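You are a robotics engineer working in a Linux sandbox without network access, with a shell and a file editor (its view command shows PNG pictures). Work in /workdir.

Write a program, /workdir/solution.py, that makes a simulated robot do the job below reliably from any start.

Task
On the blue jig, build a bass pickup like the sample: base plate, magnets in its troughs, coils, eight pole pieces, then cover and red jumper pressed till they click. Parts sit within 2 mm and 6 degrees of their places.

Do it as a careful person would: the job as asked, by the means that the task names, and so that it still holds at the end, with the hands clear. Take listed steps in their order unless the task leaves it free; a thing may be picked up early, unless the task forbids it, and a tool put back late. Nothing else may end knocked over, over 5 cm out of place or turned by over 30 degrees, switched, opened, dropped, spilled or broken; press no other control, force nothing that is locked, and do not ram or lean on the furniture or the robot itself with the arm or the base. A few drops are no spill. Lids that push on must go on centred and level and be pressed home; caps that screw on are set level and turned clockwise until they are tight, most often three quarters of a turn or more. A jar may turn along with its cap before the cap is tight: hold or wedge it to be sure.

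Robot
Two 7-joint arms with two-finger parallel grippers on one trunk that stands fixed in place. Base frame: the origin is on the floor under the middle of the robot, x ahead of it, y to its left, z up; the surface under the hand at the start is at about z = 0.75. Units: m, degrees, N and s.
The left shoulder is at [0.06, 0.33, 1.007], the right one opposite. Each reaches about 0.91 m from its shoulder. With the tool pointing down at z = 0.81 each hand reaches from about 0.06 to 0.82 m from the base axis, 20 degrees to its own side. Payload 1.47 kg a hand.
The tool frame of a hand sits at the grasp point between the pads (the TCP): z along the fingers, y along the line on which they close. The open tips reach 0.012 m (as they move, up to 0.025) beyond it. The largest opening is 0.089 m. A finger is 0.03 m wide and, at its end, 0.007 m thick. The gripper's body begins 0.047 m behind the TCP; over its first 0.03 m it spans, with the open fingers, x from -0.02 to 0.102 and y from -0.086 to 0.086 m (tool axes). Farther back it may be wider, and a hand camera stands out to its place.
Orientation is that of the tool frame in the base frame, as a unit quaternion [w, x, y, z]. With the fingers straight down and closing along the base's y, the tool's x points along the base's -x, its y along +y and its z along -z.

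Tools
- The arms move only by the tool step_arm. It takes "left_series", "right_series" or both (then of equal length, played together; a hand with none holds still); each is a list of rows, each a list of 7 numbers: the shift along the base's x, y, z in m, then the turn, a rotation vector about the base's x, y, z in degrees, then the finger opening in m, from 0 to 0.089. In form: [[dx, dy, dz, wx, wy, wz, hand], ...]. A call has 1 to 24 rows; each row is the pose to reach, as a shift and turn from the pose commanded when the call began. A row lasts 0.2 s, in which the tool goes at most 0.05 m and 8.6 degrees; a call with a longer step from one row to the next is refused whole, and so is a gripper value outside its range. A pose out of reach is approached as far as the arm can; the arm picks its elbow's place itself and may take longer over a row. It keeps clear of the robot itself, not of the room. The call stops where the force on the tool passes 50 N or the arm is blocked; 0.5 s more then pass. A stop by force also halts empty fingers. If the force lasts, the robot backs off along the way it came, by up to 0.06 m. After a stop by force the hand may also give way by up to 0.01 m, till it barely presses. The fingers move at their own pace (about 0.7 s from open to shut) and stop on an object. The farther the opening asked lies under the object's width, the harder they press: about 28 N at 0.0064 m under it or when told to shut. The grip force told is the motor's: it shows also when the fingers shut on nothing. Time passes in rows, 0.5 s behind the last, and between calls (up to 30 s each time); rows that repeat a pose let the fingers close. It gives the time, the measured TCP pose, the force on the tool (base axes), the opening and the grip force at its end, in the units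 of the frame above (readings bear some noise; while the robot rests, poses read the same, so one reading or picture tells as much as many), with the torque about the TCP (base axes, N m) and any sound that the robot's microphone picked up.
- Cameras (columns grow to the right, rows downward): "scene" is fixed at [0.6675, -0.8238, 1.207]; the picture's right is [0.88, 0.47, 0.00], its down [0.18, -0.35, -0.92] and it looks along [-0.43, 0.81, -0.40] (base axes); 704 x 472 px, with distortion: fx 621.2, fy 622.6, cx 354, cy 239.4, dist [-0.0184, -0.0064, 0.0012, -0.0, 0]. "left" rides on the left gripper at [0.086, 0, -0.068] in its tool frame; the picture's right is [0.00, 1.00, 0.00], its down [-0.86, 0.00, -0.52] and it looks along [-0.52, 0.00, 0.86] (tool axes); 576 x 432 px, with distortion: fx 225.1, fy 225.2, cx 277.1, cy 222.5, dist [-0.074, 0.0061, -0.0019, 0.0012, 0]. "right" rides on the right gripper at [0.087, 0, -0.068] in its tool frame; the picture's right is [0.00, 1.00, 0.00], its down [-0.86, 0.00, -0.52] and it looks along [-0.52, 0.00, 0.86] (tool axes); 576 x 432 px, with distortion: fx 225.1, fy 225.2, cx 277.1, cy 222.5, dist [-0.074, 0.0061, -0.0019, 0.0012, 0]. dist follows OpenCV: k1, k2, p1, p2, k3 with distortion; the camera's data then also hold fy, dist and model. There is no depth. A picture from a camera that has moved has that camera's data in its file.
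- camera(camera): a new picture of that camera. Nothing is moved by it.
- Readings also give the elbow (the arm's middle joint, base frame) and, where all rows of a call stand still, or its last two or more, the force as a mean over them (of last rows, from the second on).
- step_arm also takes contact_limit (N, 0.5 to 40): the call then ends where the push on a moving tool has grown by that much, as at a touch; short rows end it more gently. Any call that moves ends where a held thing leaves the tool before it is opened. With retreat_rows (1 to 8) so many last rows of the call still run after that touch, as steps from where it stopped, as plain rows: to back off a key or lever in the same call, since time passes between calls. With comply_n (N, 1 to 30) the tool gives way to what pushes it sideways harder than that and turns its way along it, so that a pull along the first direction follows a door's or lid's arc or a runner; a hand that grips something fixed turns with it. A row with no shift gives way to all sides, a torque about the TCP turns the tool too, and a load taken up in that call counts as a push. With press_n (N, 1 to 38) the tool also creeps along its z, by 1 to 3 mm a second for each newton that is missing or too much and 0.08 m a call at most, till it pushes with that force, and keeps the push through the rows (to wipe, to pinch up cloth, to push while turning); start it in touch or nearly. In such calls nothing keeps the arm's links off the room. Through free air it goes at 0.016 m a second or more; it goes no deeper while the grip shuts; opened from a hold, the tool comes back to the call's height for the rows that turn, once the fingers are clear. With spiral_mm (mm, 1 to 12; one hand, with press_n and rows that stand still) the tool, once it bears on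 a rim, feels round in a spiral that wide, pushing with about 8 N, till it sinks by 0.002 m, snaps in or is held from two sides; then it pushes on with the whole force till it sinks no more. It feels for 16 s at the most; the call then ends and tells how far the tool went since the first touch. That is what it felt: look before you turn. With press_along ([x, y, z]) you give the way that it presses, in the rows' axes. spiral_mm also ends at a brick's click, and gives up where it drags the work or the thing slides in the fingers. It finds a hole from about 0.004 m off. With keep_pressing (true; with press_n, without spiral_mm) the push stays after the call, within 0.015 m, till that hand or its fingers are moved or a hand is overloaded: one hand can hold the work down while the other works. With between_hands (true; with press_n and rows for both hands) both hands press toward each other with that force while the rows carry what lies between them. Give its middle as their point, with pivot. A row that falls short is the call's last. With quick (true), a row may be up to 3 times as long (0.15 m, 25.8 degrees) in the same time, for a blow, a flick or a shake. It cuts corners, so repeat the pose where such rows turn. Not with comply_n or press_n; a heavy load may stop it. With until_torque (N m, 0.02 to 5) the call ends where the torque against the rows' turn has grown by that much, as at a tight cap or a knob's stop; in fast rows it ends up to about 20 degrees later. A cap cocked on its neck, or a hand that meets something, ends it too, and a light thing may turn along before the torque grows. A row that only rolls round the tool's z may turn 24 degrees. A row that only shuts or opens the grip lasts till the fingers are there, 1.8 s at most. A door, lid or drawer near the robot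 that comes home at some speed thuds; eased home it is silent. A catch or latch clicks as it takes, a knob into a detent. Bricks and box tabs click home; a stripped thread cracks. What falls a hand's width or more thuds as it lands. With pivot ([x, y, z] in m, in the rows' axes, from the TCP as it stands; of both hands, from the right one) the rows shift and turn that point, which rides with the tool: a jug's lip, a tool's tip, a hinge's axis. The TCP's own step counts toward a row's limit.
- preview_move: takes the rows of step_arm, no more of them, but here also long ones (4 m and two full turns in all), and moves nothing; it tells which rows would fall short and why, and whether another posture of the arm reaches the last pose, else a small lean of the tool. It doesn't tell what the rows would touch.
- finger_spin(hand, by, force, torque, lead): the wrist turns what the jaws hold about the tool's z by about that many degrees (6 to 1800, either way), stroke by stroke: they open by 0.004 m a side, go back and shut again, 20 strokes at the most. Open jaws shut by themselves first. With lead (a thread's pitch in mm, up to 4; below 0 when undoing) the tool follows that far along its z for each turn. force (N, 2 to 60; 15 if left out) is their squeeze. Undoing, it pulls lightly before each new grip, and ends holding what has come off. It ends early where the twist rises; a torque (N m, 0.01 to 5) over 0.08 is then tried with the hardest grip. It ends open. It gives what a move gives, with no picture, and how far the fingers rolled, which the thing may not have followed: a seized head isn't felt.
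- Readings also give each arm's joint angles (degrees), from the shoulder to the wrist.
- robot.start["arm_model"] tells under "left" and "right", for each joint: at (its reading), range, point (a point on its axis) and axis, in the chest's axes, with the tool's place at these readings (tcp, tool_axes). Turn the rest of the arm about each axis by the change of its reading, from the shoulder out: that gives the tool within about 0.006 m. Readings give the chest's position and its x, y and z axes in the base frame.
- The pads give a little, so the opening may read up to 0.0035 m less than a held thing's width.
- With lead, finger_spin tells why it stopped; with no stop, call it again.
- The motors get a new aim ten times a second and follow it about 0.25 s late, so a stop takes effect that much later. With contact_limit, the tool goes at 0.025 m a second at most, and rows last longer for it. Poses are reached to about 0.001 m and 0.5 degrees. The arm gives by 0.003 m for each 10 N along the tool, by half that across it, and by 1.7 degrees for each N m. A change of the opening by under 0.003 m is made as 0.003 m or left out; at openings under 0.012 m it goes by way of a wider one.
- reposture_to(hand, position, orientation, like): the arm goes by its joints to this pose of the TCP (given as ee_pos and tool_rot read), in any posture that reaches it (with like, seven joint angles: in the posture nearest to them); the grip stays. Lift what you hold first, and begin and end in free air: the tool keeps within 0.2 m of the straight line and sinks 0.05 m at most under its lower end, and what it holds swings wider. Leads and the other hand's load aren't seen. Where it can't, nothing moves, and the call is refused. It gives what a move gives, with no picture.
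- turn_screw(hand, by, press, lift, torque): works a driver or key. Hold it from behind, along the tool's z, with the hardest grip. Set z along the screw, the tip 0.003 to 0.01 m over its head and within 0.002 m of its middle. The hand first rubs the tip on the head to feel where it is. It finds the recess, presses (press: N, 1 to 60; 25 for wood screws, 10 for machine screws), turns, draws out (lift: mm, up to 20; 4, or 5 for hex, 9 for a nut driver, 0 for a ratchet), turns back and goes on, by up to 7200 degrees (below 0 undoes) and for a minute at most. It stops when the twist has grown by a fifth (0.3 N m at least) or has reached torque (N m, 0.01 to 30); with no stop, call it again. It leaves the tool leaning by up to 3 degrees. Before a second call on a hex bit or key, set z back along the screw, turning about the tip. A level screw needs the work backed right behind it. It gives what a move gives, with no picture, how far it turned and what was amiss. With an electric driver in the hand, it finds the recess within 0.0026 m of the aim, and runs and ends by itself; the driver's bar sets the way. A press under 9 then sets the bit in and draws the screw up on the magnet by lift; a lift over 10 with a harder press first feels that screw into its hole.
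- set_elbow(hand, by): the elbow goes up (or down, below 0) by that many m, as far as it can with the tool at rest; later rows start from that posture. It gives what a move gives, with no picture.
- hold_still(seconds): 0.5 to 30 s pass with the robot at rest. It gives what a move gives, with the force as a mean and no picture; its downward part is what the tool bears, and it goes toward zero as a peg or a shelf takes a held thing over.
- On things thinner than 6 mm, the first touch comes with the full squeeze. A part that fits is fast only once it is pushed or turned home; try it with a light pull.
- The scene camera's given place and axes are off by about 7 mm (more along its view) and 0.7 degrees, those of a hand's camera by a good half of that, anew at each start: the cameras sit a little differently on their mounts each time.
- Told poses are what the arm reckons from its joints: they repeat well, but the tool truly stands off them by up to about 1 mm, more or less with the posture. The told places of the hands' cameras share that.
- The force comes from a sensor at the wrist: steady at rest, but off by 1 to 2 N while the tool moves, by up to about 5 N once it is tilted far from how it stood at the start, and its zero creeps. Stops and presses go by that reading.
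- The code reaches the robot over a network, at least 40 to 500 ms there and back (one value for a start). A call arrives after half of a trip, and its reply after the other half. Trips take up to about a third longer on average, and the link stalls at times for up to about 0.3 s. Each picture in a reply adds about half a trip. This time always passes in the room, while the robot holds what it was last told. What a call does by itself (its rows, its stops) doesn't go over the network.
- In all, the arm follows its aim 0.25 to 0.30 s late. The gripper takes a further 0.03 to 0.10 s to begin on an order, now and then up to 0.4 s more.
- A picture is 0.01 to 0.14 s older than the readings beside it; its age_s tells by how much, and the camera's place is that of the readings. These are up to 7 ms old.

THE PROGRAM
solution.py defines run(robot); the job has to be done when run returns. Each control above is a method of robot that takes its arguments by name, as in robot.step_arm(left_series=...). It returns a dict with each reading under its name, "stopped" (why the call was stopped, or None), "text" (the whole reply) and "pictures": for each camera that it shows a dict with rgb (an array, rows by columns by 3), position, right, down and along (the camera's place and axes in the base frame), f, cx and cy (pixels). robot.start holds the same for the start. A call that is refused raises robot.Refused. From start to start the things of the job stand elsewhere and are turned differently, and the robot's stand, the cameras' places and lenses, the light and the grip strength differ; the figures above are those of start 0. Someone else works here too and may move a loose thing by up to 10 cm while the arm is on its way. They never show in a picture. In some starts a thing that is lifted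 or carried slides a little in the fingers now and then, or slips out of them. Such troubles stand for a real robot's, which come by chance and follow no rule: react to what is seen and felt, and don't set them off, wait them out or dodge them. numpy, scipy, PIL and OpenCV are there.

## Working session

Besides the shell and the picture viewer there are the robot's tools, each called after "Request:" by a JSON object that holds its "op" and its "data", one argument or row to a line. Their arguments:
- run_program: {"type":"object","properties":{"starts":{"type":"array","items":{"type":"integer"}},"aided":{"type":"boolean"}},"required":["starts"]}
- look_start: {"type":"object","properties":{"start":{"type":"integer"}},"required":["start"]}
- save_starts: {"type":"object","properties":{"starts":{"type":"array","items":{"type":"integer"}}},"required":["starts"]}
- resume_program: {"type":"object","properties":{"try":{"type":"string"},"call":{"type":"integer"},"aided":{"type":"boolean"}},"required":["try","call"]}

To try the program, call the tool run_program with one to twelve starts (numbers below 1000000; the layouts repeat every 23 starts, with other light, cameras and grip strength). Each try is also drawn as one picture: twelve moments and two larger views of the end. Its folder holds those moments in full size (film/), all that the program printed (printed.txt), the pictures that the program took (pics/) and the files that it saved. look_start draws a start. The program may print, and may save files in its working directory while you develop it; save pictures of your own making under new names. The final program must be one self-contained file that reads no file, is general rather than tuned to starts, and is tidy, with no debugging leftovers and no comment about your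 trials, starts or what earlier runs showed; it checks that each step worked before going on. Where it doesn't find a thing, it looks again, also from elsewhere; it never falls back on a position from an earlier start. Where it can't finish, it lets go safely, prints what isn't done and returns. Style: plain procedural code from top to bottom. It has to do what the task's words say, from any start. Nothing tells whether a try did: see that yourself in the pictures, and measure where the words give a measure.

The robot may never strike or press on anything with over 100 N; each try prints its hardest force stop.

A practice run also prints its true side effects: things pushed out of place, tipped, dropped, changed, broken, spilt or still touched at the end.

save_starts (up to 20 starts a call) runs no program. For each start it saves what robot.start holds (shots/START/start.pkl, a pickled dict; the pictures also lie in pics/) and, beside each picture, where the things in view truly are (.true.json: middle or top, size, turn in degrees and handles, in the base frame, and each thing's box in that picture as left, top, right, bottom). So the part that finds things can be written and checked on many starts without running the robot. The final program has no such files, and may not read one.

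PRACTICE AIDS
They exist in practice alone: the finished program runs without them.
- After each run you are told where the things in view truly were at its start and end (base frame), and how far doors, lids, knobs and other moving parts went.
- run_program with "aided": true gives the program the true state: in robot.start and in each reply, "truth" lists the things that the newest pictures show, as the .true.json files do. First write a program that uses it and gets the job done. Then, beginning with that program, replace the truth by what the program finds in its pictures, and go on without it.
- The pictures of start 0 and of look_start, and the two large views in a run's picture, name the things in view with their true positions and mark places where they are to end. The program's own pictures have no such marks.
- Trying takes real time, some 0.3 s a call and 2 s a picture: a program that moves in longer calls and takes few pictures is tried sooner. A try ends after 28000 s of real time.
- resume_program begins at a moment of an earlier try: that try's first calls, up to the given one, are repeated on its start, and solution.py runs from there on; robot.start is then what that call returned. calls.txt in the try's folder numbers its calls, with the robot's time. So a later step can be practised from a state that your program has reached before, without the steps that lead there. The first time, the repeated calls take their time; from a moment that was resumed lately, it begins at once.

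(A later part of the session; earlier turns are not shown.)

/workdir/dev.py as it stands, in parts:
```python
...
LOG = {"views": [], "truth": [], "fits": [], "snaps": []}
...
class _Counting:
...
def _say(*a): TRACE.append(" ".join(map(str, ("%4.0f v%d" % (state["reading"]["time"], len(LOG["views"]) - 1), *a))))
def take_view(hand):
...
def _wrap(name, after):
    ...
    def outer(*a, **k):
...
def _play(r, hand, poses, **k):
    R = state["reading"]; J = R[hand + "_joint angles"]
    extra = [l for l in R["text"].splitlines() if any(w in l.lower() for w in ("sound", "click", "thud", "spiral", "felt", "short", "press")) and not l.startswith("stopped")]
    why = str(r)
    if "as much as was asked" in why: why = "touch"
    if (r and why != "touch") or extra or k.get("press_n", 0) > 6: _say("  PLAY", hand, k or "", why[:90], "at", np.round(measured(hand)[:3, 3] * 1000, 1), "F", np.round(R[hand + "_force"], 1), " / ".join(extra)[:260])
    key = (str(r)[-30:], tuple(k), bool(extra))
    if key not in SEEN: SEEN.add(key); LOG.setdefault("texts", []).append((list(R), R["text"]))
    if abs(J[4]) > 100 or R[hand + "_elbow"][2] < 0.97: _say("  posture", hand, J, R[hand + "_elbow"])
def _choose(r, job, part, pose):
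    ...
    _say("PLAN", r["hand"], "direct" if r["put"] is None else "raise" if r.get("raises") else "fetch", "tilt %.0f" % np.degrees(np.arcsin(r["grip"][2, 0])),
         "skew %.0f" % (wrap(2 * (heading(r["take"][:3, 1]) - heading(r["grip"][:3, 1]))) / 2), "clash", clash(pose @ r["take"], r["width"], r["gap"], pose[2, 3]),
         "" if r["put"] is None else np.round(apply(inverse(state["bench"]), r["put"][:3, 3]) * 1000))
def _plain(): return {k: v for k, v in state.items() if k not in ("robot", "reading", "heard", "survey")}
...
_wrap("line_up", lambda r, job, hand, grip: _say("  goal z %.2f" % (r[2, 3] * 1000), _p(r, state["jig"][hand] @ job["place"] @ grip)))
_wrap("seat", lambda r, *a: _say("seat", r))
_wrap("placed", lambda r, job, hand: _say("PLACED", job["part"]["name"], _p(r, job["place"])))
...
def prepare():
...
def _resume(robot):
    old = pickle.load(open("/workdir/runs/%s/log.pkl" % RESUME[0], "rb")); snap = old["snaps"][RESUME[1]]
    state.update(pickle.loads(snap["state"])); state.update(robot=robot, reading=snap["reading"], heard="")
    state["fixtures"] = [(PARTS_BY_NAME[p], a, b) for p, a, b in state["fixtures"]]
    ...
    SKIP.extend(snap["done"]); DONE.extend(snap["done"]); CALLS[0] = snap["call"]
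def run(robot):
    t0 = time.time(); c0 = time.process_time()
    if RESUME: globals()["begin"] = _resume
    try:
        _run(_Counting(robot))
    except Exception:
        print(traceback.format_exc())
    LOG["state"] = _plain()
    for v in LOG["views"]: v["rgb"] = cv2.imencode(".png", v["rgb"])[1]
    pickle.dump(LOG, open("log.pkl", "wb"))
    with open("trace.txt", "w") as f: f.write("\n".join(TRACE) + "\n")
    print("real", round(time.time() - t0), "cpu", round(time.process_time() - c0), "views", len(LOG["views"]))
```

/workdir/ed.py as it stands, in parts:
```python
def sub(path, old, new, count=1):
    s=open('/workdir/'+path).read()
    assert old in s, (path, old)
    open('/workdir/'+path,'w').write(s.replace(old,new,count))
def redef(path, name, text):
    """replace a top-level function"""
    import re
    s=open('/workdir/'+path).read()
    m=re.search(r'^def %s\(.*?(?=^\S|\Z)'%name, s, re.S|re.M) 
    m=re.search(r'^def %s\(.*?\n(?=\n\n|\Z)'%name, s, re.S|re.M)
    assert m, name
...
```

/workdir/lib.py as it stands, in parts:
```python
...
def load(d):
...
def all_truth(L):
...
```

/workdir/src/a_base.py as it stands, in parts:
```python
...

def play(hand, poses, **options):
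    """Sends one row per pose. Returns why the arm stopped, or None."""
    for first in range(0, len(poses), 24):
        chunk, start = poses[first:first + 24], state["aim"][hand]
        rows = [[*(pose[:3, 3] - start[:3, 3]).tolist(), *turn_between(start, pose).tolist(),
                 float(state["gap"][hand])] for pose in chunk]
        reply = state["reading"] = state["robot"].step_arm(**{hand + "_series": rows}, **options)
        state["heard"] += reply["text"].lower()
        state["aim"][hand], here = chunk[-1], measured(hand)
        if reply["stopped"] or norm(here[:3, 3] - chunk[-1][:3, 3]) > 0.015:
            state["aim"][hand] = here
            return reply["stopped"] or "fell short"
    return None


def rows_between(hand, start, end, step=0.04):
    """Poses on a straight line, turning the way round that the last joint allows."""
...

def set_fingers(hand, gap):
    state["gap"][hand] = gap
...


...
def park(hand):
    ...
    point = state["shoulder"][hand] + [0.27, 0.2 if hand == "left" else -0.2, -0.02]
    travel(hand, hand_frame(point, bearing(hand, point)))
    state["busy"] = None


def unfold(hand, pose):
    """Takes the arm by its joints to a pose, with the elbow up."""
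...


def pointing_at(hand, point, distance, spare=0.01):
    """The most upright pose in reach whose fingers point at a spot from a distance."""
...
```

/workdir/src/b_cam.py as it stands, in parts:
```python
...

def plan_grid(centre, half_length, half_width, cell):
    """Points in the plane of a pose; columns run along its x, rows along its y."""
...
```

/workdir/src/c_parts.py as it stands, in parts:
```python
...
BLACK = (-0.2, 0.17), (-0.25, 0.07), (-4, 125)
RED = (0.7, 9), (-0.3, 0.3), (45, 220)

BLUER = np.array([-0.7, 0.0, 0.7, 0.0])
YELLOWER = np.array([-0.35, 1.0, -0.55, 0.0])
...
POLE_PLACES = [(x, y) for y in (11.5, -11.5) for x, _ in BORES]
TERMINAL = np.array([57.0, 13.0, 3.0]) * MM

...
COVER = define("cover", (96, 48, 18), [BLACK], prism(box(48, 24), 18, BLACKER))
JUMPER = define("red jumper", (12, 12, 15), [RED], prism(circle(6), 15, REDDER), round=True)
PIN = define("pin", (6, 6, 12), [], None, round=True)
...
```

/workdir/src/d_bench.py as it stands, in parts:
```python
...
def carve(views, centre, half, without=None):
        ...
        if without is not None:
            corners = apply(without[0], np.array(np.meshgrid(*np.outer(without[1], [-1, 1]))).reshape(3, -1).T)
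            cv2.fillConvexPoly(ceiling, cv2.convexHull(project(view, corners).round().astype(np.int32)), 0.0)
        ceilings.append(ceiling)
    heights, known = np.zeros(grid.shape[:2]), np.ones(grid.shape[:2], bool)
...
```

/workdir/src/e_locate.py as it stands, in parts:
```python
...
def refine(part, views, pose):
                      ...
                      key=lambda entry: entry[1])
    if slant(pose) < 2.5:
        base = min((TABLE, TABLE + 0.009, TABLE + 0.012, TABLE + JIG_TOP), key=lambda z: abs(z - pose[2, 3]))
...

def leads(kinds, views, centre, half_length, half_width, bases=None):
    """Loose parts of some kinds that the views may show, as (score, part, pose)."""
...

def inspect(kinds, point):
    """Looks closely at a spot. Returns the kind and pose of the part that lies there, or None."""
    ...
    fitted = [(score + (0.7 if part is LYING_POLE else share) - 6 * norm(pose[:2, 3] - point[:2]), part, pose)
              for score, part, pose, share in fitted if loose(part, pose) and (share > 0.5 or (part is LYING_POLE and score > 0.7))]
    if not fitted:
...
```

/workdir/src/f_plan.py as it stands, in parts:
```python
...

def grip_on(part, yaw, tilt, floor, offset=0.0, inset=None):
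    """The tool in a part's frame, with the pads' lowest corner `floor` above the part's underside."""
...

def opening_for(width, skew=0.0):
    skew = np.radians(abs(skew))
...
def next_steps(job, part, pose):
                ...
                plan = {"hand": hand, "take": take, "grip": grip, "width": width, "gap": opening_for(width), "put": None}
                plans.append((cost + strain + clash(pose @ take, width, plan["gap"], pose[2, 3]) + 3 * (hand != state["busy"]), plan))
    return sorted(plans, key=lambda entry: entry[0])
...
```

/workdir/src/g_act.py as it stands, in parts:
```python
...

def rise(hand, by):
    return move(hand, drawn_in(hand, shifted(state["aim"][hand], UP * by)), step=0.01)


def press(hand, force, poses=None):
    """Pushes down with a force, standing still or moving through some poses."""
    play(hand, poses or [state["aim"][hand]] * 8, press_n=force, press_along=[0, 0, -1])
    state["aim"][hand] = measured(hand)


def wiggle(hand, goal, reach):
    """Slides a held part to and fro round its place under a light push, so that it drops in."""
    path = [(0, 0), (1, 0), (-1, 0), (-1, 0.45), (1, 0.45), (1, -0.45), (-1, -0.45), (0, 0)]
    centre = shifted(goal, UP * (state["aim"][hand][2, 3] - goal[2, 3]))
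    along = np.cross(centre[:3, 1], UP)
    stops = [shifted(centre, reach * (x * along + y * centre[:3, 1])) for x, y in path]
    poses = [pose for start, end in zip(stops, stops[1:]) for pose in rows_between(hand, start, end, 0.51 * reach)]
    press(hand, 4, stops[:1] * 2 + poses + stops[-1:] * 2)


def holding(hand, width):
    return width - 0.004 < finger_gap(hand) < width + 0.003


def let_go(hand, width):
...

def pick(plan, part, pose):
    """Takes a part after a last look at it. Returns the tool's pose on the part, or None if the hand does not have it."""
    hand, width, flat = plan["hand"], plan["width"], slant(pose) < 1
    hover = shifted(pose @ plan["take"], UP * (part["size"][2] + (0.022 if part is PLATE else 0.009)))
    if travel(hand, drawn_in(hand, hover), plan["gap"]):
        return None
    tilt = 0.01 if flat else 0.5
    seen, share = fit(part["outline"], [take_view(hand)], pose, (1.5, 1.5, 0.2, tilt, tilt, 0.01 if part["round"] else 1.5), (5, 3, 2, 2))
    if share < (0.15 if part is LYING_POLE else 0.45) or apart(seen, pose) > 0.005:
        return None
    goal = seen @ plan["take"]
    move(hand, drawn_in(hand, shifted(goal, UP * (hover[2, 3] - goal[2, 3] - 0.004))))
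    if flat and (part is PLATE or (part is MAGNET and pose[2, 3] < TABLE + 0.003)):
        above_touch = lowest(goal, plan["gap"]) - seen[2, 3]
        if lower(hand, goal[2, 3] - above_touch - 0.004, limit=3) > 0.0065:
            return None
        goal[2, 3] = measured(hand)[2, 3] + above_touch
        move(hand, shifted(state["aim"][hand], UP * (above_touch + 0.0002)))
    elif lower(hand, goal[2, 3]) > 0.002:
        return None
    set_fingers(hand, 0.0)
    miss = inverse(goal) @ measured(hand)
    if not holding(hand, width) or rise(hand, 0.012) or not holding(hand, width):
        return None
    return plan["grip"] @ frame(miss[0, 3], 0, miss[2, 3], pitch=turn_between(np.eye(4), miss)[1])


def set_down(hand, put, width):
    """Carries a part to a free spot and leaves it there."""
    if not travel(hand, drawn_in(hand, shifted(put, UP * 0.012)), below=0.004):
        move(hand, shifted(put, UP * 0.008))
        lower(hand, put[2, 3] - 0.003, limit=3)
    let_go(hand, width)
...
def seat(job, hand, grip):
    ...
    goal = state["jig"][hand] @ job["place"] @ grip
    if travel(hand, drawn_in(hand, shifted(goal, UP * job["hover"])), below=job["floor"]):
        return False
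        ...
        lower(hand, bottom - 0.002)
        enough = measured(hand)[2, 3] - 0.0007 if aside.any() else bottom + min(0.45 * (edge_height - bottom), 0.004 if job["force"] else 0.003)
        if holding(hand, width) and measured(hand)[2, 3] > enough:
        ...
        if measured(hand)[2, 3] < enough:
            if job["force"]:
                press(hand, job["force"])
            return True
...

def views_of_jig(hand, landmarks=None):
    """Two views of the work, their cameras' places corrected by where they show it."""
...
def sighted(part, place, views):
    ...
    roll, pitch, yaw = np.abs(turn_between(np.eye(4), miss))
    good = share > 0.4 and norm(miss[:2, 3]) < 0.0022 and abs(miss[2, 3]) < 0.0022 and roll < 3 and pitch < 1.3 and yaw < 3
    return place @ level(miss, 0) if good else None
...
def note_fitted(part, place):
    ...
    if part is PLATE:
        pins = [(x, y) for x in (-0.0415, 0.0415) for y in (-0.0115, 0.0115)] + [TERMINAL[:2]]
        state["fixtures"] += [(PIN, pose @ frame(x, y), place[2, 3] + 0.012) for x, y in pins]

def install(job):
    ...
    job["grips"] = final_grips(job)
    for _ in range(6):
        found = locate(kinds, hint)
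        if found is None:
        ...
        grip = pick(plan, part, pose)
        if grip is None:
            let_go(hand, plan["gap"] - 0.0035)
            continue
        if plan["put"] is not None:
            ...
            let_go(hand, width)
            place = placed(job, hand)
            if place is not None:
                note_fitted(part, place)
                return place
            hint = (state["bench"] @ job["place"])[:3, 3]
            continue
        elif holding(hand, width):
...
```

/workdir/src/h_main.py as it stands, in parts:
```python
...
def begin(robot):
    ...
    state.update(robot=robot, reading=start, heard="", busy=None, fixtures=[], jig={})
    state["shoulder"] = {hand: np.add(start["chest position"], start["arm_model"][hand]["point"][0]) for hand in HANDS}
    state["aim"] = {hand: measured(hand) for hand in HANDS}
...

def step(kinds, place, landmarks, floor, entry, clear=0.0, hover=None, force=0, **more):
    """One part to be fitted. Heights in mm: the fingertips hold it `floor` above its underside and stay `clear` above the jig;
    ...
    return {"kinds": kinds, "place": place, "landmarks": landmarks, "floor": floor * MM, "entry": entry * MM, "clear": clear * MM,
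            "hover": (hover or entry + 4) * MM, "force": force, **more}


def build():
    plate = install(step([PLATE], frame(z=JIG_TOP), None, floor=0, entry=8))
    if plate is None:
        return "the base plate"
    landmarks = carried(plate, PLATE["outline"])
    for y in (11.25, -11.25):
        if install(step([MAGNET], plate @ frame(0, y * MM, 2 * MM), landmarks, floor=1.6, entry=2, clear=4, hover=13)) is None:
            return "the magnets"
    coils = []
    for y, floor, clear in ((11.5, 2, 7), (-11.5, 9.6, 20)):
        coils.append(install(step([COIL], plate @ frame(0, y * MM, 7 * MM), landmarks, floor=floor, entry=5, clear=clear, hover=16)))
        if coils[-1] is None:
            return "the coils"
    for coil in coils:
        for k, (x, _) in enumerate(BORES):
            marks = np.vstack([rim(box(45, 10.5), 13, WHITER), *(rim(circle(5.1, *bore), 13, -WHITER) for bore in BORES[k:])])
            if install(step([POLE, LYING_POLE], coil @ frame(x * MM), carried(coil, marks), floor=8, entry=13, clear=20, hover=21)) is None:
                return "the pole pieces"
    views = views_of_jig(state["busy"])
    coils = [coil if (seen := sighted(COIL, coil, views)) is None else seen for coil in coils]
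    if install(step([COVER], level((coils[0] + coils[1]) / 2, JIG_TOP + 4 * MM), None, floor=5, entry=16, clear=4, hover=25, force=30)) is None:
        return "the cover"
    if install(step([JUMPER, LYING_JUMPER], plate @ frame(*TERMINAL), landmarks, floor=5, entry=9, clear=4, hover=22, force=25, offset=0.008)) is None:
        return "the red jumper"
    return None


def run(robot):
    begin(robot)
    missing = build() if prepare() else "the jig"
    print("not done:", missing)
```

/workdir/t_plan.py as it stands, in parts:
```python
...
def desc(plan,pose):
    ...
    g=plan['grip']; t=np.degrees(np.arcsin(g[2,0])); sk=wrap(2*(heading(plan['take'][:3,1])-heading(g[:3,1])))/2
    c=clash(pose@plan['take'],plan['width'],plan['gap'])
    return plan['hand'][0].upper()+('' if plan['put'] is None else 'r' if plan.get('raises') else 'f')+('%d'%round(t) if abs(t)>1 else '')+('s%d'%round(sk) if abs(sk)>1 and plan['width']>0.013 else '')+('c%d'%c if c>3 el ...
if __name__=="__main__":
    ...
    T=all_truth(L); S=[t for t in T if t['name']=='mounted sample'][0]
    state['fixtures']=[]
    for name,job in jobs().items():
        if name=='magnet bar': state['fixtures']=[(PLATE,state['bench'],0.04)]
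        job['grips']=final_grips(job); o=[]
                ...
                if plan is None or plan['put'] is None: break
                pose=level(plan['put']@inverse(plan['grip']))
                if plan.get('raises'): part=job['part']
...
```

```bash
cd /workdir && cat > /tmp/e1.py <<'E'
import sys; sys.path.insert(0,'/workdir')
from ed import *
redef('src/a_base.py','play','''
def play(hand, poses, **options):
    """Sends one row per pose. Returns why the arm stopped, or None."""
    for first in range(0, len(poses), 24):
        chunk, start = poses[first:first + 24], state["aim"][hand]
        rows = [[*(pose[:3, 3] - start[:3, 3]).tolist(), *turn_between(start, pose).tolist(),
                 float(state["gap"][hand])] for pose in chunk]
        reply = state["reading"] = state["robot"].step_arm(**{hand + "_series": rows}, **options)
        state["heard"] += " " + str(reply.get("heard", ""))
        here = measured(hand)
        shift, turn = norm(here[:3, 3] - chunk[-1][:3, 3]), norm(turn_between(here, chunk[-1]))
        state["aim"][hand] = here if reply["stopped"] or shift > 0.0018 or turn > 1.5 else chunk[-1]
        if reply["stopped"] or ((shift > 0.008 or turn > 5) and "press_n" not in options):
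            return reply["stopped"] or "fell short"
    return None
''')
redef('src/a_base.py','travel','''
def cross(hand, end, gap=None, below=0.0):
    """Up, across and down to a pose; `below` is how far a load hangs under the fingertips."""
    start = state["aim"][hand]
    over_start, over_end = (drawn_in(hand, raised(pose, below)) for pose in (start, end))
    ascent = rows_between(hand, start, over_start, 0.025) if over_start[2, 3] > start[2, 3] + MM else []
    across = [drawn_in(hand, raised(pose, below)) for pose in rows_between(hand, over_start, over_end, 0.036)]
    descent = rows_between(hand, over_end, end, 0.025) if over_end[2, 3] > end[2, 3] + MM else []
    if gap is not None and abs(gap - state["gap"][hand]) > MM:
        if ascent:
            play(hand, ascent)
        ascent, state["gap"][hand] = [], gap
        across += [across[-1]] * max(0, 4 - len(across))
    return play(hand, ascent + across + descent + [(across + descent)[-1]] * 2)


def twisted(hand):
    """Whether the arm has drifted into a posture that leaves its joints little room."""
    angles = state["reading"][hand + "_joint angles"]
    return max(abs(angles[0] + bearing(hand, measured(hand)[:3, 3])), abs(angles[2])) > 75 or abs(angles[4]) > 95


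def unfold(hand, pose):
    """Takes the arm by its joints to a pose, with the elbow up."""
    x, y, z, w = Rotation.from_matrix(pose[:3, :3]).as_quat()
    state["reading"] = state["robot"].reposture_to(
        hand=hand, position=pose[:3, 3].tolist(), orientation=[w, x, y, z], like=[0, -10, 0, 110, 0, 70, 0])
    state["aim"][hand] = measured(hand)


def untwist(hand):
    """Brings an empty hand high up before its shoulder and gives the arm its plain posture there."""
    ready = hand_frame(state["shoulder"][hand] + [0.45, 0, -0.02], 0)
    rise(hand, ready[2, 3] - state["aim"][hand][2, 3])
    cross(hand, ready)
    unfold(hand, ready)


def travel(hand, end, gap):
    """Takes an empty hand to a pose, with the other hand out of the way. Returns why the arm stopped, or None."""
    other = HANDS[hand == "left"]
    if state["busy"] == other:
        park(other)
    state["busy"] = hand
    if twisted(hand):
        untwist(hand)
    stopped = cross(hand, end, gap)
    if stopped and twisted(hand):
        untwist(hand)
        stopped = cross(hand, end, gap)
    return stopped
''')
s=open('/workdir/src/a_base.py').read()
i=s.rindex('def unfold(hand, pose):'); j=s.index('def pointing_at')
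open('/workdir/src/a_base.py','w').write(s[:i]+s[j:])
sub('src/a_base.py','travel(hand, hand_frame(point, bearing(hand, point)))','travel(hand, hand_frame(point, bearing(hand, point)), None)')
sub('src/a_base.py','def set_fingers(','''def rise(hand, by):
    return move(hand, drawn_in(hand, shifted(state["aim"][hand], UP * by)), step=0.01 if by < 0.04 else 0.03)


def set_fingers(''')
redef('src/g_act.py','rise','')
redef('src/g_act.py','press','''
def press(hand, force, poses=None):
    """Pushes down with a force, standing still or moving through some poses."""
    return play(hand, poses or [state["aim"][hand]] * 10, press_n=force, press_along=[0, 0, -1])


def latched():
    """Whether the last sound of a catch was its click, and not its coming loose."""
    return max(state["heard"].rfind("snap"), state["heard"].rfind("click")) > state["heard"].rfind("pop")


def press_home(hand, forces):
    """Pushes harder and harder until a catch clicks or the hand sinks away, then eases off."""
    height = measured(hand)[2, 3]
    for force in forces:
        if latched() or measured(hand)[2, 3] < height - 0.005 or press(hand, force):
            break
    press(hand, 2)
''')
sub('src/g_act.py','''            if job["force"]:
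                press(hand, job["force"])''','''            if job["clicks"]:
                press_home(hand, (10, 14, 18, 22, 26))''')
sub('src/g_act.py','0.004 if job["force"] else 0.003','0.004 if job["clicks"] else 0.003')
sub('src/g_act.py','if not travel(hand, drawn_in(hand, shifted(put, UP * 0.012)), below=0.004):','if not cross(hand, drawn_in(hand, shifted(put, UP * 0.012)), below=0.004 if width > 0.005 else 0.025):')
sub('src/g_act.py','if travel(hand, drawn_in(hand, shifted(goal, UP * job["hover"])), below=job["floor"]):','if cross(hand, drawn_in(hand, shifted(goal, UP * job["hover"])), below=job["floor"]):')
sub('src/h_main.py','force=0, **more','clicks=False, **more'); sub('src/h_main.py','"force": force','"clicks": clicks')
sub('src/h_main.py','force=30','clicks=True'); sub('src/h_main.py','force=25','clicks=True'); sub('src/h_main.py','(-11.5, 9.6, 20)','(-11.5, 9.3, 20)')
redef('src/g_act.py','holding','''
def holding(hand, width):
    return finger_gap(hand) > max(width - 0.004, 0.0008)
''')
redef('src/g_act.py','pick','''
def pick(plan, part, pose):
    """Takes a part after a last look at it. Returns the tool's pose on the part, or None if the hand does not have it."""
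    hand, width, flat = plan["hand"], plan["width"], slant(pose) < 1
    hover = drawn_in(hand, shifted(pose @ plan["take"], UP * (part["size"][2] + (0.022 if part is PLATE else 0.009))))
    stopped = travel(hand, hover, plan["gap"])
    if twisted(hand):
        stopped = travel(hand, hover, plan["gap"])
    if stopped:
        return None
    tilt = 0.01 if flat else 0.5
    seen, share = fit(part["outline"], [take_view(hand)], pose, (1.5, 1.5, 0.2, tilt, tilt, 0.01 if part["round"] else 1.5), (5, 3, 2, 2))
    if share < (0.15 if part is LYING_POLE else 0.45) or apart(seen, pose) > 0.005:
        return None
    goal = seen @ plan["take"]
    move(hand, drawn_in(hand, shifted(goal, UP * (hover[2, 3] - goal[2, 3] - 0.004))))
    if flat and not part["round"] and width > 0.005 and (part is PLATE or pose[2, 3] < TABLE + 0.003):
        above_touch = lowest(goal, plan["gap"]) - seen[2, 3]
        if lower(hand, goal[2, 3] - above_touch - 0.004, limit=3) > 0.0068:
            return None
        goal[2, 3] = measured(hand)[2, 3] + above_touch
        move(hand, shifted(state["aim"][hand], UP * (above_touch + 0.0002)))
    elif lower(hand, goal[2, 3]) > 0.002:
        return None
    set_fingers(hand, 0.0)
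    miss = inverse(goal) @ measured(hand)
    if not holding(hand, width) or (plan["put"] is None and finger_gap(hand) > width + 0.003):
        return None
    if rise(hand, 0.012) or not holding(hand, width):
        return None
    return plan["grip"] @ frame(miss[0, 3], 0, miss[2, 3], pitch=turn_between(np.eye(4), miss)[1])
''')
sub('src/g_act.py','''    good = share > 0.4 and norm(miss[:2, 3]) < 0.0022 and abs(miss[2, 3]) < 0.0022 and roll < 3 and pitch < 1.3 and yaw < 3''',
'''    lift = miss[2, 3] + np.radians([pitch, roll]) @ part["size"][:2] / 2
    good = share > 0.4 and norm(miss[:2, 3]) < 0.003 and yaw < 3 and -0.003 < lift < (0.005 if part is MAGNET else 0.0036)''')
sub('src/e_locate.py','    if slant(pose) < 2.5:','    if np.abs(pose[2, :2]) @ part["size"][:2] / 2 < 0.0025:')
# plans
sub('src/f_plan.py','def grip_on(part, yaw, tilt, floor, offset=0.0, inset=None):','def grip_on(part, yaw, tilt, floor, offset=0.0, inset=None):')
sub('src/f_plan.py','def opening_for(','''def hindrance(plan, pose):
    """The cost of what stands in the way of a pick, and of its having failed before."""
    tool = pose @ plan["take"]
    failed = sum(hand == plan["hand"] and apart(tool, other) < 0.012 and norm(turn_between(tool, other)) < 10
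                 for hand, other in state["failed"])
    return clash(tool, plan["width"], plan["gap"], pose[2, 3]) + 25 * failed


def opening_for(''')
sub('src/f_plan.py','clash(pose @ take, width, plan["gap"], pose[2, 3]) + 3','hindrance(plan, pose) + 3')
redef('src/f_plan.py','fetches','''
def fetching_grips(part):
    """Grips that merely move a part, as (cost, take, grip, width, opening).

    The hand leans for reach, or comes askew so that the part turns as the fingers shut, or takes the plate by a pin.
    """
    long = part["size"][0] > 0.05
    floor = 0.004 if part["round"] else 0.0 if part is PLATE else 0.001
    skews = range(0, 180, 15) if part["round"] else range(-48, 49, 12) if long and part["size"][1] < 0.03 else (-12, 0, 12)
    for tilt in (0, 10, 20, 27, 34, 41, 48, 54, -10, -20, -30):
        for yaw in (0, 90, 180, 270) if "upright" in part else (0, 180):
            width = part["size"][int(yaw % 180 == 0)]
            for offset in (0, -0.015, 0.015, -0.03, 0.03) if long else (0,):
                grip = grip_on(part, yaw, tilt, floor, offset)
                for skew in skews:
                    askew = 0 if part["round"] else abs(skew)
                    cost = abs(tilt) / 2 + (askew + abs(offset) / MM / 2) * (3 if part is PLATE else 1)
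                    yield cost, frame(offset, yaw=skew) @ frame(-offset) @ grip, grip, width, opening_for(width, askew)
        for x, y in COIL_PINS if part is PLATE and tilt >= 0 else ():
            for yaw in (50, 70, 90, 110, 130, 230, 250, 270, 290, 310):
                grip = frame(x - np.sign(x) * MM, y) @ grip_on(PIN, yaw, tilt, 0.0052)
                yield 50 + tilt / 2 + abs(yaw % 180 - 90) / 2, grip, grip, 0.0024, 0.0125


def fetches(part, pose):
    """The picks in reach that merely move a part, as (cost, plan), cheapest first."""
    plans = [(cost + strain, {"hand": hand, "take": take, "grip": grip, "width": width, "gap": gap})
             for cost, take, grip, width, gap in fetching_grips(part) for hand in HANDS
             if (strain := awkwardness(hand, pose @ take)) is not None]
    plans = sorted(plans, key=lambda entry: entry[0])[:400]
    return sorted([(cost + hindrance(plan, pose), plan) for cost, plan in plans], key=lambda entry: entry[0])
''')
sub('src/c_parts.py','TERMINAL = ','COIL_PINS = [(x * MM, y * MM) for x in (-41.5, 41.5) for y in (-11.5, 11.5)]\nTERMINAL = ')
sub('src/g_act.py','''        pins = [(x, y) for x in (-0.0415, 0.0415) for y in (-0.0115, 0.0115)] + [TERMINAL[:2]]
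        state["fixtures"] += [(PIN, pose @ frame(x, y), place[2, 3] + 0.012) for x, y in pins]''','''        state["fixtures"] += [(PIN, pose @ frame(x, y), place[2, 3] + 0.012) for x, y in COIL_PINS + [TERMINAL[:2]]]''')
sub('src/g_act.py','''    for _ in range(6):
        found''','''    state["failed"] = []
    for _ in range(9):
        found''')
sub('src/g_act.py','''        if grip is None:
''','''        if grip is None:
            state["failed"].append((hand, pose @ plan["take"]))
''')
# dev
sub('dev.py','("sound", "click", "thud", "spiral", "felt", "short", "press")','("heard", "spiral", "felt", "short", "press")')
sub('dev.py','''    if abs(J[4]) > 100 or R[hand + "_elbow"][2] < 0.97: _say("  posture", hand, J, R[hand + "_elbow"])''','''    LOG.setdefault("joints", []).append((R["time"], hand, J, R[hand + "_ee_pos"]))''')
sub('dev.py','_wrap("seat",','_wrap("untwist", lambda r, hand: _say("UNTWIST", hand, [int(j) for j in [q for q in LOG["joints"] if q[1] == hand][-1][2]], [int(j) for j in state["reading"][hand + "_joint angles"]]))\n_wrap("seat",')
sub('dev.py','''"clash", clash(''','''"pin" * bool(r["width"] < 0.005), "clash", clash(''')
E
python3 /tmp/e1.py && sed -i "s/state\['fixtures'\]=\[\]/state['fixtures']=[]; state['failed']=[]/" t_plan.py && ./build.sh dev && (python3 t_plan.py 1 3 4 7 13 15 > /tmp/p1.txt & python3 t_plan.py 17 22 10 12 14 19 > /tmp/p2.txt; wait; cat /tmp/p1.txt /tmp/p2.txt)
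```

```text
1 Lf41c6>Lf20c18>Lf20c18>Lf20c18 | L L | Lf41c4>L L | Rf10>R8 R L L L R L L | L | Lr55>L 5s
3 Lf27c19>L4 | Lf>R Lf>R | R Lf20c12>R | R4 R Rc6 R R R R R | R | Lr55>R 5s
4 Lf20>L4 | L L | Lf54>L Lf20c4>L | L L L L L L L4c53 L | L | Rr55c21>L 4s
7 Lf27>Lf34c80>Lf34c80>Lf34c80 | L L | Lf27>L L | R L L L L L L L | L | Lr55>L 6s
13 Lf41>Rf34c20>Rf10>Rf10 | Lf10>R Lf>R | Lf>R Lf10>R4 | Rf34>R8 R4 R4 R4 R4 R4 R4c29 R4 | R | Lf>Lr55>R 6s
15 Lf27>Lf34c80>Lf34c80>Lf34c80 | L Lc4 | Lf54c103>L L | L R L Lc24 L L L Lc15 | L | Rr55c21>R 4s
17 Lf34>Rf34c78>Rf34c78>Rf34c78 | Lf>R Lfc12>R | Lf-10>R Lf48s-36>R | R R R Rc6 R R R Rc6 | R | Lr55>R 8s
22 Lf41>L | L L | Lf48s-12>L L8 | L L R L R L R4 Lc11 | L | Lr55c7>L 4s
10 Lf10>Lf20c29>Lf20c29>Lf20c29 | L L | Lc13 Lf48s-36>L | L L L L L R L L | L | Lr55>L 6s
12 L | L4 L | Lf54>L Lf48s24>L | L4 L4 L-4c16 L4 L4 L4 L4 L4 | L | Lf34>Lr55>L 4s
14 Lf27>Lf34c76>Lf34c76>Lf34c76 | Lc11 Lc12 | Lf54s-36>L L | L L L L L L L L | L | Lfc4>Lr55>L 6s
19 L | L L | Lf41>L4 L | L L L L L R R L | L | Lr55c9>L 4s
```

```bash
cd /workdir && python3 - <<'E'
from ed import *
sub('t_plan.py',"pose=level(plan['put']@inverse(plan['grip']))","pose=plan['put']@inverse(plan['grip']); pose=level(pose, TABLE+JIG_TOP if pose[2,3]>TABLE+0.012 else TABLE)")
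sub('t_plan.py',"c=clash(pose@plan['take'],plan['width'],plan['gap'])","c=clash(pose@plan['take'],plan['width'],plan['gap'],pose[2,3])")
sub('t_plan.py',"+('c%d'%c","+('P' if plan['width']<0.005 else '')+('c%d'%c")
sub('t_plan.py',"        if name=='magnet bar'","        if os.environ.get('ONLY') and name not in os.environ['ONLY']: continue\n        if name=='magnet bar'")
E
export ONLY="base plate"; (python3 t_plan.py 0 1 2 3 4 5 6 7 8 9 10 11 > /tmp/p1.txt & python3 t_plan.py 12 13 14 15 16 17 18 19 20 21 22 > /tmp/p2.txt; wait; cat /tmp/p1.txt /tmp/p2.txt | tr '\n' ';')
```

```text
0 L 0s;1 Lf41c6>L 1s;2 L 0s;3 Lf27c19>L4 1s;4 Lf20P>L4 1s;5 L4c12 0s;6 Lf10>L-12 0s;7 Lf27P>L 1s;8 Lf27>R 1s;9 L 0s;10 Lf10P>L 1s;11 L 0s;12 L 0s;13 Lf41>R 0s;14 Lf27>L 0s;15 Lf27P>L 1s;16 L 0s;17 Lf34P>R 1s;18 Lf>R4 3s;19 L 0s;20 Lf>R 1s;21 Lf20>R 3s;22 Lf41P>L 1s;
```

```bash
cd /workdir && python3 - <<'E'
from ed import *
sub('src/b_cam.py','def plan_grid(','''def silhouette(view, pose, half):
    """The mask of the pixels that a box covers."""
    corners = apply(pose, np.reshape(np.meshgrid(*np.outer(half, [-1, 1])), (3, -1)).T)
    mask = np.zeros(view["rgb"].shape[:2], np.uint8)
    return cv2.fillConvexPoly(mask, cv2.convexHull(project(view, corners).round().astype(np.int32)), 1) > 0


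def plan_grid(''')
sub('src/d_bench.py','''            corners = apply(without[0], np.array(np.meshgrid(*np.outer(without[1], [-1, 1]))).reshape(3, -1).T)
            cv2.fillConvexPoly(ceiling, cv2.convexHull(project(view, corners).round().astype(np.int32)), 0.0)
''','''            ceiling[silhouette(view, *without)] = 0.0
''')
sub('src/e_locate.py','def leads(','''def spills_over(part, views, pose):
    """How much of the band round a part has its shade too, as it would on a larger thing of that colour."""
    bands = [silhouette(view, *body(part, pose, 0.005)) & ~silhouette(view, *body(part, pose, 0.0015)) for view in views]
    return max(share_of(view, *part["shades"])[band].sum() / max(band.sum(), 1) for view, band in zip(views, bands))


def leads(''')
E
cat > t_red.py <<'E'
from lib import *
for r in ('016_start0','016_start2'):
    L=load('runs/'+r); V=L['views']
    for n,v in enumerate(V[:-1]):
        if v['tag']=='look_at' and V[n+1]['tag']=='look_at' and v['time']>(875 if r[-1]=='0' else 636) and (n==0 or V[n-1]['tag']!='look_at' or V[n+1]['time']-v['time']<3.2):
            views=V[n:n+2]; c=(views[0]['tool'][:3,3]+views[1]['tool'][:3,3])/2+views[0]['tool'][:3,2]*0.085
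            state['fixtures']=[f for f in state['fixtures']]
            out=[]
            for score,part,pose in [(s,p,q) for p in (JUMPER,LYING_JUMPER) for s,q in search(p,views,frame(*c),0.062,0.062,(0,6,12))][:4]:
                if score>0.5:
                    pose,share=refine(part,views,pose)
                    out.append('%s %.2f %.2f sp%.2f %s'%('L' if 'upright' in part else 'S',score,share,spills_over(part,views,pose),np.round(pose[:3,3]*1000)))
            print(r[-2:],n,' | '.join(out))
E
python3 t_red.py; grep -v "fit \|posture" runs/016_start2/trace.txt | awk '$1>634 && $1<750' | cut -c1-150
```

```text
t0 121 S 0.76 0.27 sp0.01 [316.  72. 750.] | L 0.93 0.69 sp0.00 [313.  75. 750.]
t0 126 
t0 132 L 0.58 0.52 sp0.19 [ 576. -120.  756.]
t0 137 S 0.52 0.30 sp0.19 [ 578. -121.  750.] | L 0.60 0.47 sp0.18 [ 576. -120.  756.]
t0 143 S 0.57 0.25 sp0.00 [599.   2. 750.] | L 0.58 0.33 sp0.00 [599.   2. 753.]
t0 159 
t0 160 
t0 161 
t0 163 S 0.54 0.35 sp0.00 [600.   2. 755.] | L 0.55 0.32 sp0.00 [599.   2. 754.]
t0 189 S 0.55 0.25 sp0.00 [600.   2. 750.] | L 0.57 0.33 sp0.00 [599.   2. 753.]
t0 191 L 0.59 0.48 sp0.18 [ 576. -119.  756.]
t0 193 S 0.57 0.27 sp0.00 [600.   2. 750.] | L 0.58 0.32 sp0.00 [599.   2. 753.]
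t2 111 S 0.70 0.35 sp0.00 [455. 571. 750.] | L 0.91 0.60 sp0.00 [454. 570. 750.]
t2 115 S 0.69 0.45 sp0.01 [456. 570. 750.] | L 0.90 0.58 sp0.00 [454. 570. 750.]
t2 120 S 0.75 0.95 sp0.00 [473. 569. 750.] | L 0.69 0.40 sp0.00 [473. 569. 755.]
t2 123 S 0.56 0.95 sp0.00 [482. 564. 750.] | L 0.60 0.38 sp0.00 [483. 565. 756.]
t2 126 S 0.57 0.85 sp0.00 [482. 563. 750.] | L 0.57 0.48 sp0.00 [482. 563. 754.]
t2 129 S 0.60 0.93 sp0.00 [484. 565. 750.] | L 0.61 0.42 sp0.00 [485. 565. 756.]
 640 v112   refine red jumper [454.0 570.1 749.8|0.0 0.0 39.3] 0.58
 640 v112   refine red jumper [455.4 570.8 749.9|-0.0 0.0 0.0] 0.35
 640 v112   refine red jumper [485.1 574.1 785.3|-0.0 0.0 0.0] 0.10
 640 v112   refine red jumper [473.7 570.8 777.9|-0.0 0.0 40.0] 0.17
 642 v113 inspect red jumper [455. 570. 750.] lying [454.0 570.1 749.8|-0.0 0.0 -140.7]
 642 v113 PLAN left raise tilt 55 skew 0 clash 0.0 [-123.  -28.   29.]
 650 v114 pick False None gap 21.3 F [ 0.2 -0.1 -0.1]
 652 v114   PLAY left  fell short at [441.6 559.2 805.7] F [ 0.   0.  -0.4] 
 660 v116   refine red jumper [454.0 570.2 749.7|0.0 0.0 38.4] 0.60
 660 v116   refine red jumper [455.4 571.4 750.1|-0.0 -0.0 -0.0] 0.43
 660 v116   refine red jumper [482.1 573.6 785.5|0.0 -0.0 0.0] 0.10
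 660 v116   refine red jumper [472.0 570.8 778.0|-0.0 0.0 40.0] 0.17
 667 v118 inspect red jumper [454. 570. 750.] lying [454.0 570.2 749.7|-0.0 0.0 -141.6]
 667 v118 PLAN left raise tilt 55 skew 0 clash 0.0 [-123.  -28.   29.]
 683 v119   lower left -0.02  z 777.60 F [0.2 0.  0. ]
 686 v119 pick True [0.3 0.0 0.4|-0.0 0.0 0.0] gap 12.0 F [-0.2  0.   0.1]
 693 v119   lower left 3.39 touch z 779.50 F [ 0.3 -0.1  1.2]
 703 v121   refine red jumper [472.7 568.6 750.2|-0.0 0.0 -0.0] 0.92
 703 v121   refine red jumper [473.6 566.6 752.5|0.0 -0.0 142.9] 0.42
 703 v121   refine red jumper [497.0 569.4 785.0|-0.0 -0.0 -0.0] 0.18
 703 v121 inspect red jumper [467. 564. 750.] [472.7 568.6 750.2|-0.0 0.0 -0.0]
 703 v121 PLAN left direct tilt 0 skew 0 clash 0.0 
 710 v122   lower left -0.23  z 780.40 F [-0.1  0.   1. ]
 713 v122 pick True [-0.3 0.0 0.2|0.0 -0.3 0.0] gap 12.0 F [ 0.1 -0.2  0.9]
 715 v122   PLAY left  fell short at [492.  519.  836.2] F [-0.2  0.1  1.2] left hand out of reach, approached as far as the arm can: row 6 (row 6: jo
 715 v122 seat False
 724 v122   lower left 2.84 touch z 780.30 F [-0.1  0.   1.7]
 734 v124   refine red jumper [483.3 565.0 755.2|-0.0 -0.0 -132.5] 0.40
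 734 v124   refine red jumper [482.5 564.2 750.2|-0.0 0.0 -0.0] 0.95
 734 v124   refine red jumper [508.2 569.0 784.8|0.0 0.0 -0.0] 0.15
 734 v124 inspect red jumper [482. 565. 750.] [482.5 564.2 750.2|-0.0 0.0 -0.0]
 734 v124 PLAN left direct tilt 0 skew 0 clash 0.0 
 741 v125   lower left -0.65  z 780.00 F [-0.2  0.   1. ]
 744 v125 pick True [-0.1 0.0 0.3|0.0 0.1 0.0] gap 11.7 F [0.  0.  1.1]
 746 v125   PLAY left  fell short at [499.6 519.7 835.9] F [-0.2  0.1  1.1] left hand out of reach, approached as far as the arm can: row 6 (row 6: jo
 746 v125 seat False
```

```bash
cd /workdir && python3 - <<'E'
from lib import *
L=load('runs/016_start2')
ims=[shot(L,n,7,(0.454,0.570,0.756),(250,250),f) for f in (False,True) for n in (111,112,113,117,119)]+[shot(L,n,7,(0.4825,0.564,0.757),(250,250),False) for n in (123,124,125,126,128)]
mont(ims,5,'v/a.png')
E
```

```text
(no output)
```

View /workdir/v/a.png

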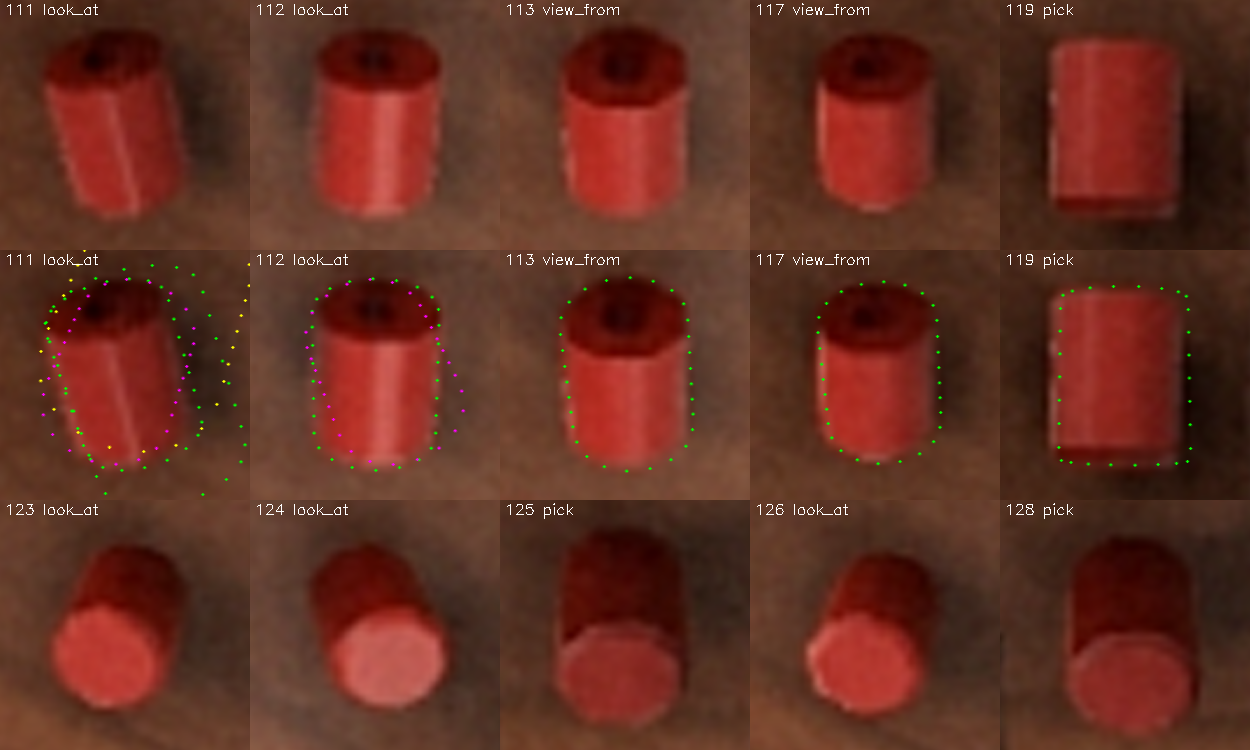

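```bash
cd /workdir && grep -v "fit " runs/016_start0/trace.txt | awk '$1>=144 && $1<=215' | cut -c1-130; echo; grep -v "fit " runs/016_start9/trace.txt | awk '$1>=332 && $1<=390' | cut -c1-130; python3 - <<'E'
from lib import *
L=load('runs/016_start9'); 
state['survey']=L['views'][14:28]; state['fixtures']=[]
for s,p,q in leads([COIL],state['survey'],state['bench'],0.49,0.205): print(round(s,2),np.round(q[:3,3],3))
print([ (t['centre']) for t in all_truth(L) if t['name']=='wound coil'])
E
```

```text
 144 v27 SURVEY {}
 144 v27 SNAP 0 call 66
 195 v41 SURVEY {'wide': False}
 208 v43   refine base plate [388.4 412.1 750.5|-0.0 -0.0 81.6] 1.00
 208 v43 inspect base plate [391. 411. 754.] [388.4 412.1 750.5|-0.0 -0.0 81.6]
 208 v43 PLAN left direct tilt 0 skew 0 clash 0.0 

 332 v52 PLACED coil [0.5 0.6 0.0|0.0 0.0 0.2]
 332 v52 SNAP 4 call 170
 374 v66 SURVEY {'wide': False}
 387 v68   refine coil [507.1 434.4 750.4|0.0 0.0 49.6] 0.99
 387 v68 inspect coil [507. 434. 750.] [507.1 434.4 750.4|0.0 0.0 49.6]
 387 v68 PLAN left direct tilt 0 skew 0 clash 3.0 
0.8 [0.619 0.459 0.75 ]
0.58 [0.507 0.434 0.75 ]
[[0.507, 0.436, 0.756], [0.62, 0.46, 0.756], [0.675, 0.053, 0.793], [0.677, 0.054, 0.779], [0.498, 0.444, 0.756], [0.524, 0.388, 0.756], [0.51, 0.396, 0.756], [0.652, 0.053, 0.795], [0.654, 0.054, 0.779]]
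```

```bash
cd /workdir && cat > /tmp/e2.py <<'E'
import sys; sys.path.insert(0,'/workdir')
from ed import *
sub('src/c_parts.py','RED = (0.7, 9), (-0.3, 0.3), (45, 220)\n','RED = (0.7, 9), (-0.3, 0.3), (45, 220)\nPINK = (0.52, 9), (-0.15, 0.15), (112, 260)\n')
sub('src/c_parts.py','[RED], prism','[RED, PINK], prism')
sub('src/e_locate.py','''              for score, part, pose, share in fitted if loose(part, pose) and (share > 0.5 or (part is LYING_POLE and score > 0.7))]''',
'''              for score, part, pose, share in fitted if credible(part, views, pose, score, share)]''')
sub('src/e_locate.py','def inspect(','''def credible(part, views, pose, score, share):
    """Whether a fit, with its scores for shade and for edges, is a loose part."""
    if not loose(part, pose) or (RED in part["shades"] and spills_over(part, views, pose) > 0.08):
        return False
    return score > 0.7 if part is LYING_POLE else share > 0.42 and score + share > 1.12


def inspect(''')
sub('src/g_act.py','def views_of_jig(','''def push_home(job, hand):
    """Presses a part that sits in its place with the fingertips: the cover on both ends, the jumper on its top."""
    part = job["part"]
    gap, yaws = (0.07, (90, 270)) if part is COVER else (0.0, (0, 180))
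    top = apply(state["jig"][hand] @ job["place"], [job.get("offset", 0.0), 0, part["size"][2]])
    for tilt in (0, 4, 8, 12):
        for yaw in np.add(yaws, heading((state["jig"][hand] @ job["place"])[:3, 0])):
            tool = hand_frame(top, yaw, tilt) @ frame(z=-tip_length(gap))
            if awkwardness(hand, tool) is not None and not travel(hand, shifted(tool, UP * 0.012), gap):
                if lower(hand, tool[2, 3] - 0.004) > 0.001:
                    press_home(hand, (14, 20, 26, 32, 37))
                return rise(hand, 0.022)
    return None


def views_of_jig(''')
sub('src/g_act.py','''            place = placed(job, hand)
            if place is not None:
''','''            place = placed(job, hand)
            if place is not None and job["clicks"] and not latched():
                push_home(job, hand)
                place = placed(job, hand) if latched() else None
            if place is not None:
''')
redef('src/h_main.py','run','''
def clear_away():
    """Sets down what a hand may still hold and takes both hands away from the work."""
    for hand in sorted(HANDS, key=lambda hand: hand != state["busy"]):
        if state["gap"][hand] == 0 and holding(hand, 0):
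            lower(hand, TABLE + 0.012, limit=3)
            let_go(hand, finger_gap(hand))
        park(hand)


def run(robot):
    begin(robot)
    try:
        missing = build() if prepare() else STEPS
    except robot.Refused as refusal:
        print("The robot refused a move:", refusal)
        missing = STEPS[len(state["finished"]):]
    clear_away()
    print("Not done:", ", ".join(missing) + ".") if missing else print("The pickup is built.")
''')
redef('src/h_main.py','build','''
def build():
    """Fits the parts in their order, and strikes each step off the list of those left."""
    left = state["left"]
    plate = install(step([PLATE], frame(z=JIG_TOP), None, floor=0, entry=8))
    if plate is None:
        return
    left.remove("base plate")

    landmarks = carried(plate, PLATE["outline"])
    for y in (11.25, -11.25):
        if install(step([MAGNET], plate @ frame(0, y * MM, 2 * MM), landmarks, floor=1.6, entry=2, clear=4, hover=13)) is None:
            return
    left.remove("magnets")

    coils = []
    for y, floor, clear in ((11.5, 2, 7), (-11.5, 9.3, 20)):
        coils.append(install(step([COIL], plate @ frame(0, y * MM, 7 * MM), landmarks, floor=floor, entry=5, clear=clear, hover=16)))
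        if coils[-1] is None:
            return
    left.remove("coils")

    for coil in coils:
        for k, (x, _) in enumerate(BORES):
            marks = np.vstack([rim(box(45, 10.5), 13, WHITER), *(rim(circle(5.1, *bore), 13, -WHITER) for bore in BORES[k:])])
            if install(step([POLE, LYING_POLE], coil @ frame(x * MM), carried(coil, marks), floor=8, entry=13, clear=20, hover=21)) is None:
                return
    left.remove("pole pieces")

    views = views_of_jig(state["busy"])
    coils = [coil if (seen := sighted(COIL, coil, views)) is None else seen for coil in coils]
    if install(step([COVER], level((coils[0] + coils[1]) / 2, JIG_TOP + 4 * MM), None, floor=5, entry=16, clear=4, hover=25, clicks=True)) is None:
        return
    left.remove("cover")

    if install(step([JUMPER, LYING_JUMPER], plate @ frame(*TERMINAL), landmarks, floor=5, entry=9, clear=4, hover=22, clicks=True, offset=0.008)) is None:
        return
    left.remove("red jumper")
''')
redef('src/h_main.py','run','''
def run(robot):
    begin(robot)
    try:
        if prepare():
            build()
    except robot.Refused as refusal:
        print("The robot refused a move:", refusal)
    clear_away()
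    print("Not done: " + ", ".join(state["left"]) + "." if state["left"] else "The pickup is built.")
''')
sub('src/h_main.py','''    state["shoulder"] =''','''    state["left"] = ["base plate", "magnets", "coils", "pole pieces", "cover", "red jumper"]
    state["shoulder"] =''')
sub('dev.py','''state.update(robot=robot, reading=snap["reading"], heard="")''','''state.update(robot=robot, reading=snap["reading"], heard="", left=["base plate", "magnets", "coils", "pole pieces", "cover", "red jumper"])''')
sub('dev.py','or extra or k.get("press_n", 0) > 6','or extra or k.get("press_n", 0) > 24')
sub('dev.py','''    LOG["state"] = _plain()''','''    try:
        LOG["end"] = robot.camera(camera="scene").get("truth")
    except Exception: pass
    LOG["state"] = _plain()''')
E
python3 /tmp/e2.py && ./build.sh dev
```

```text
(no output)
```

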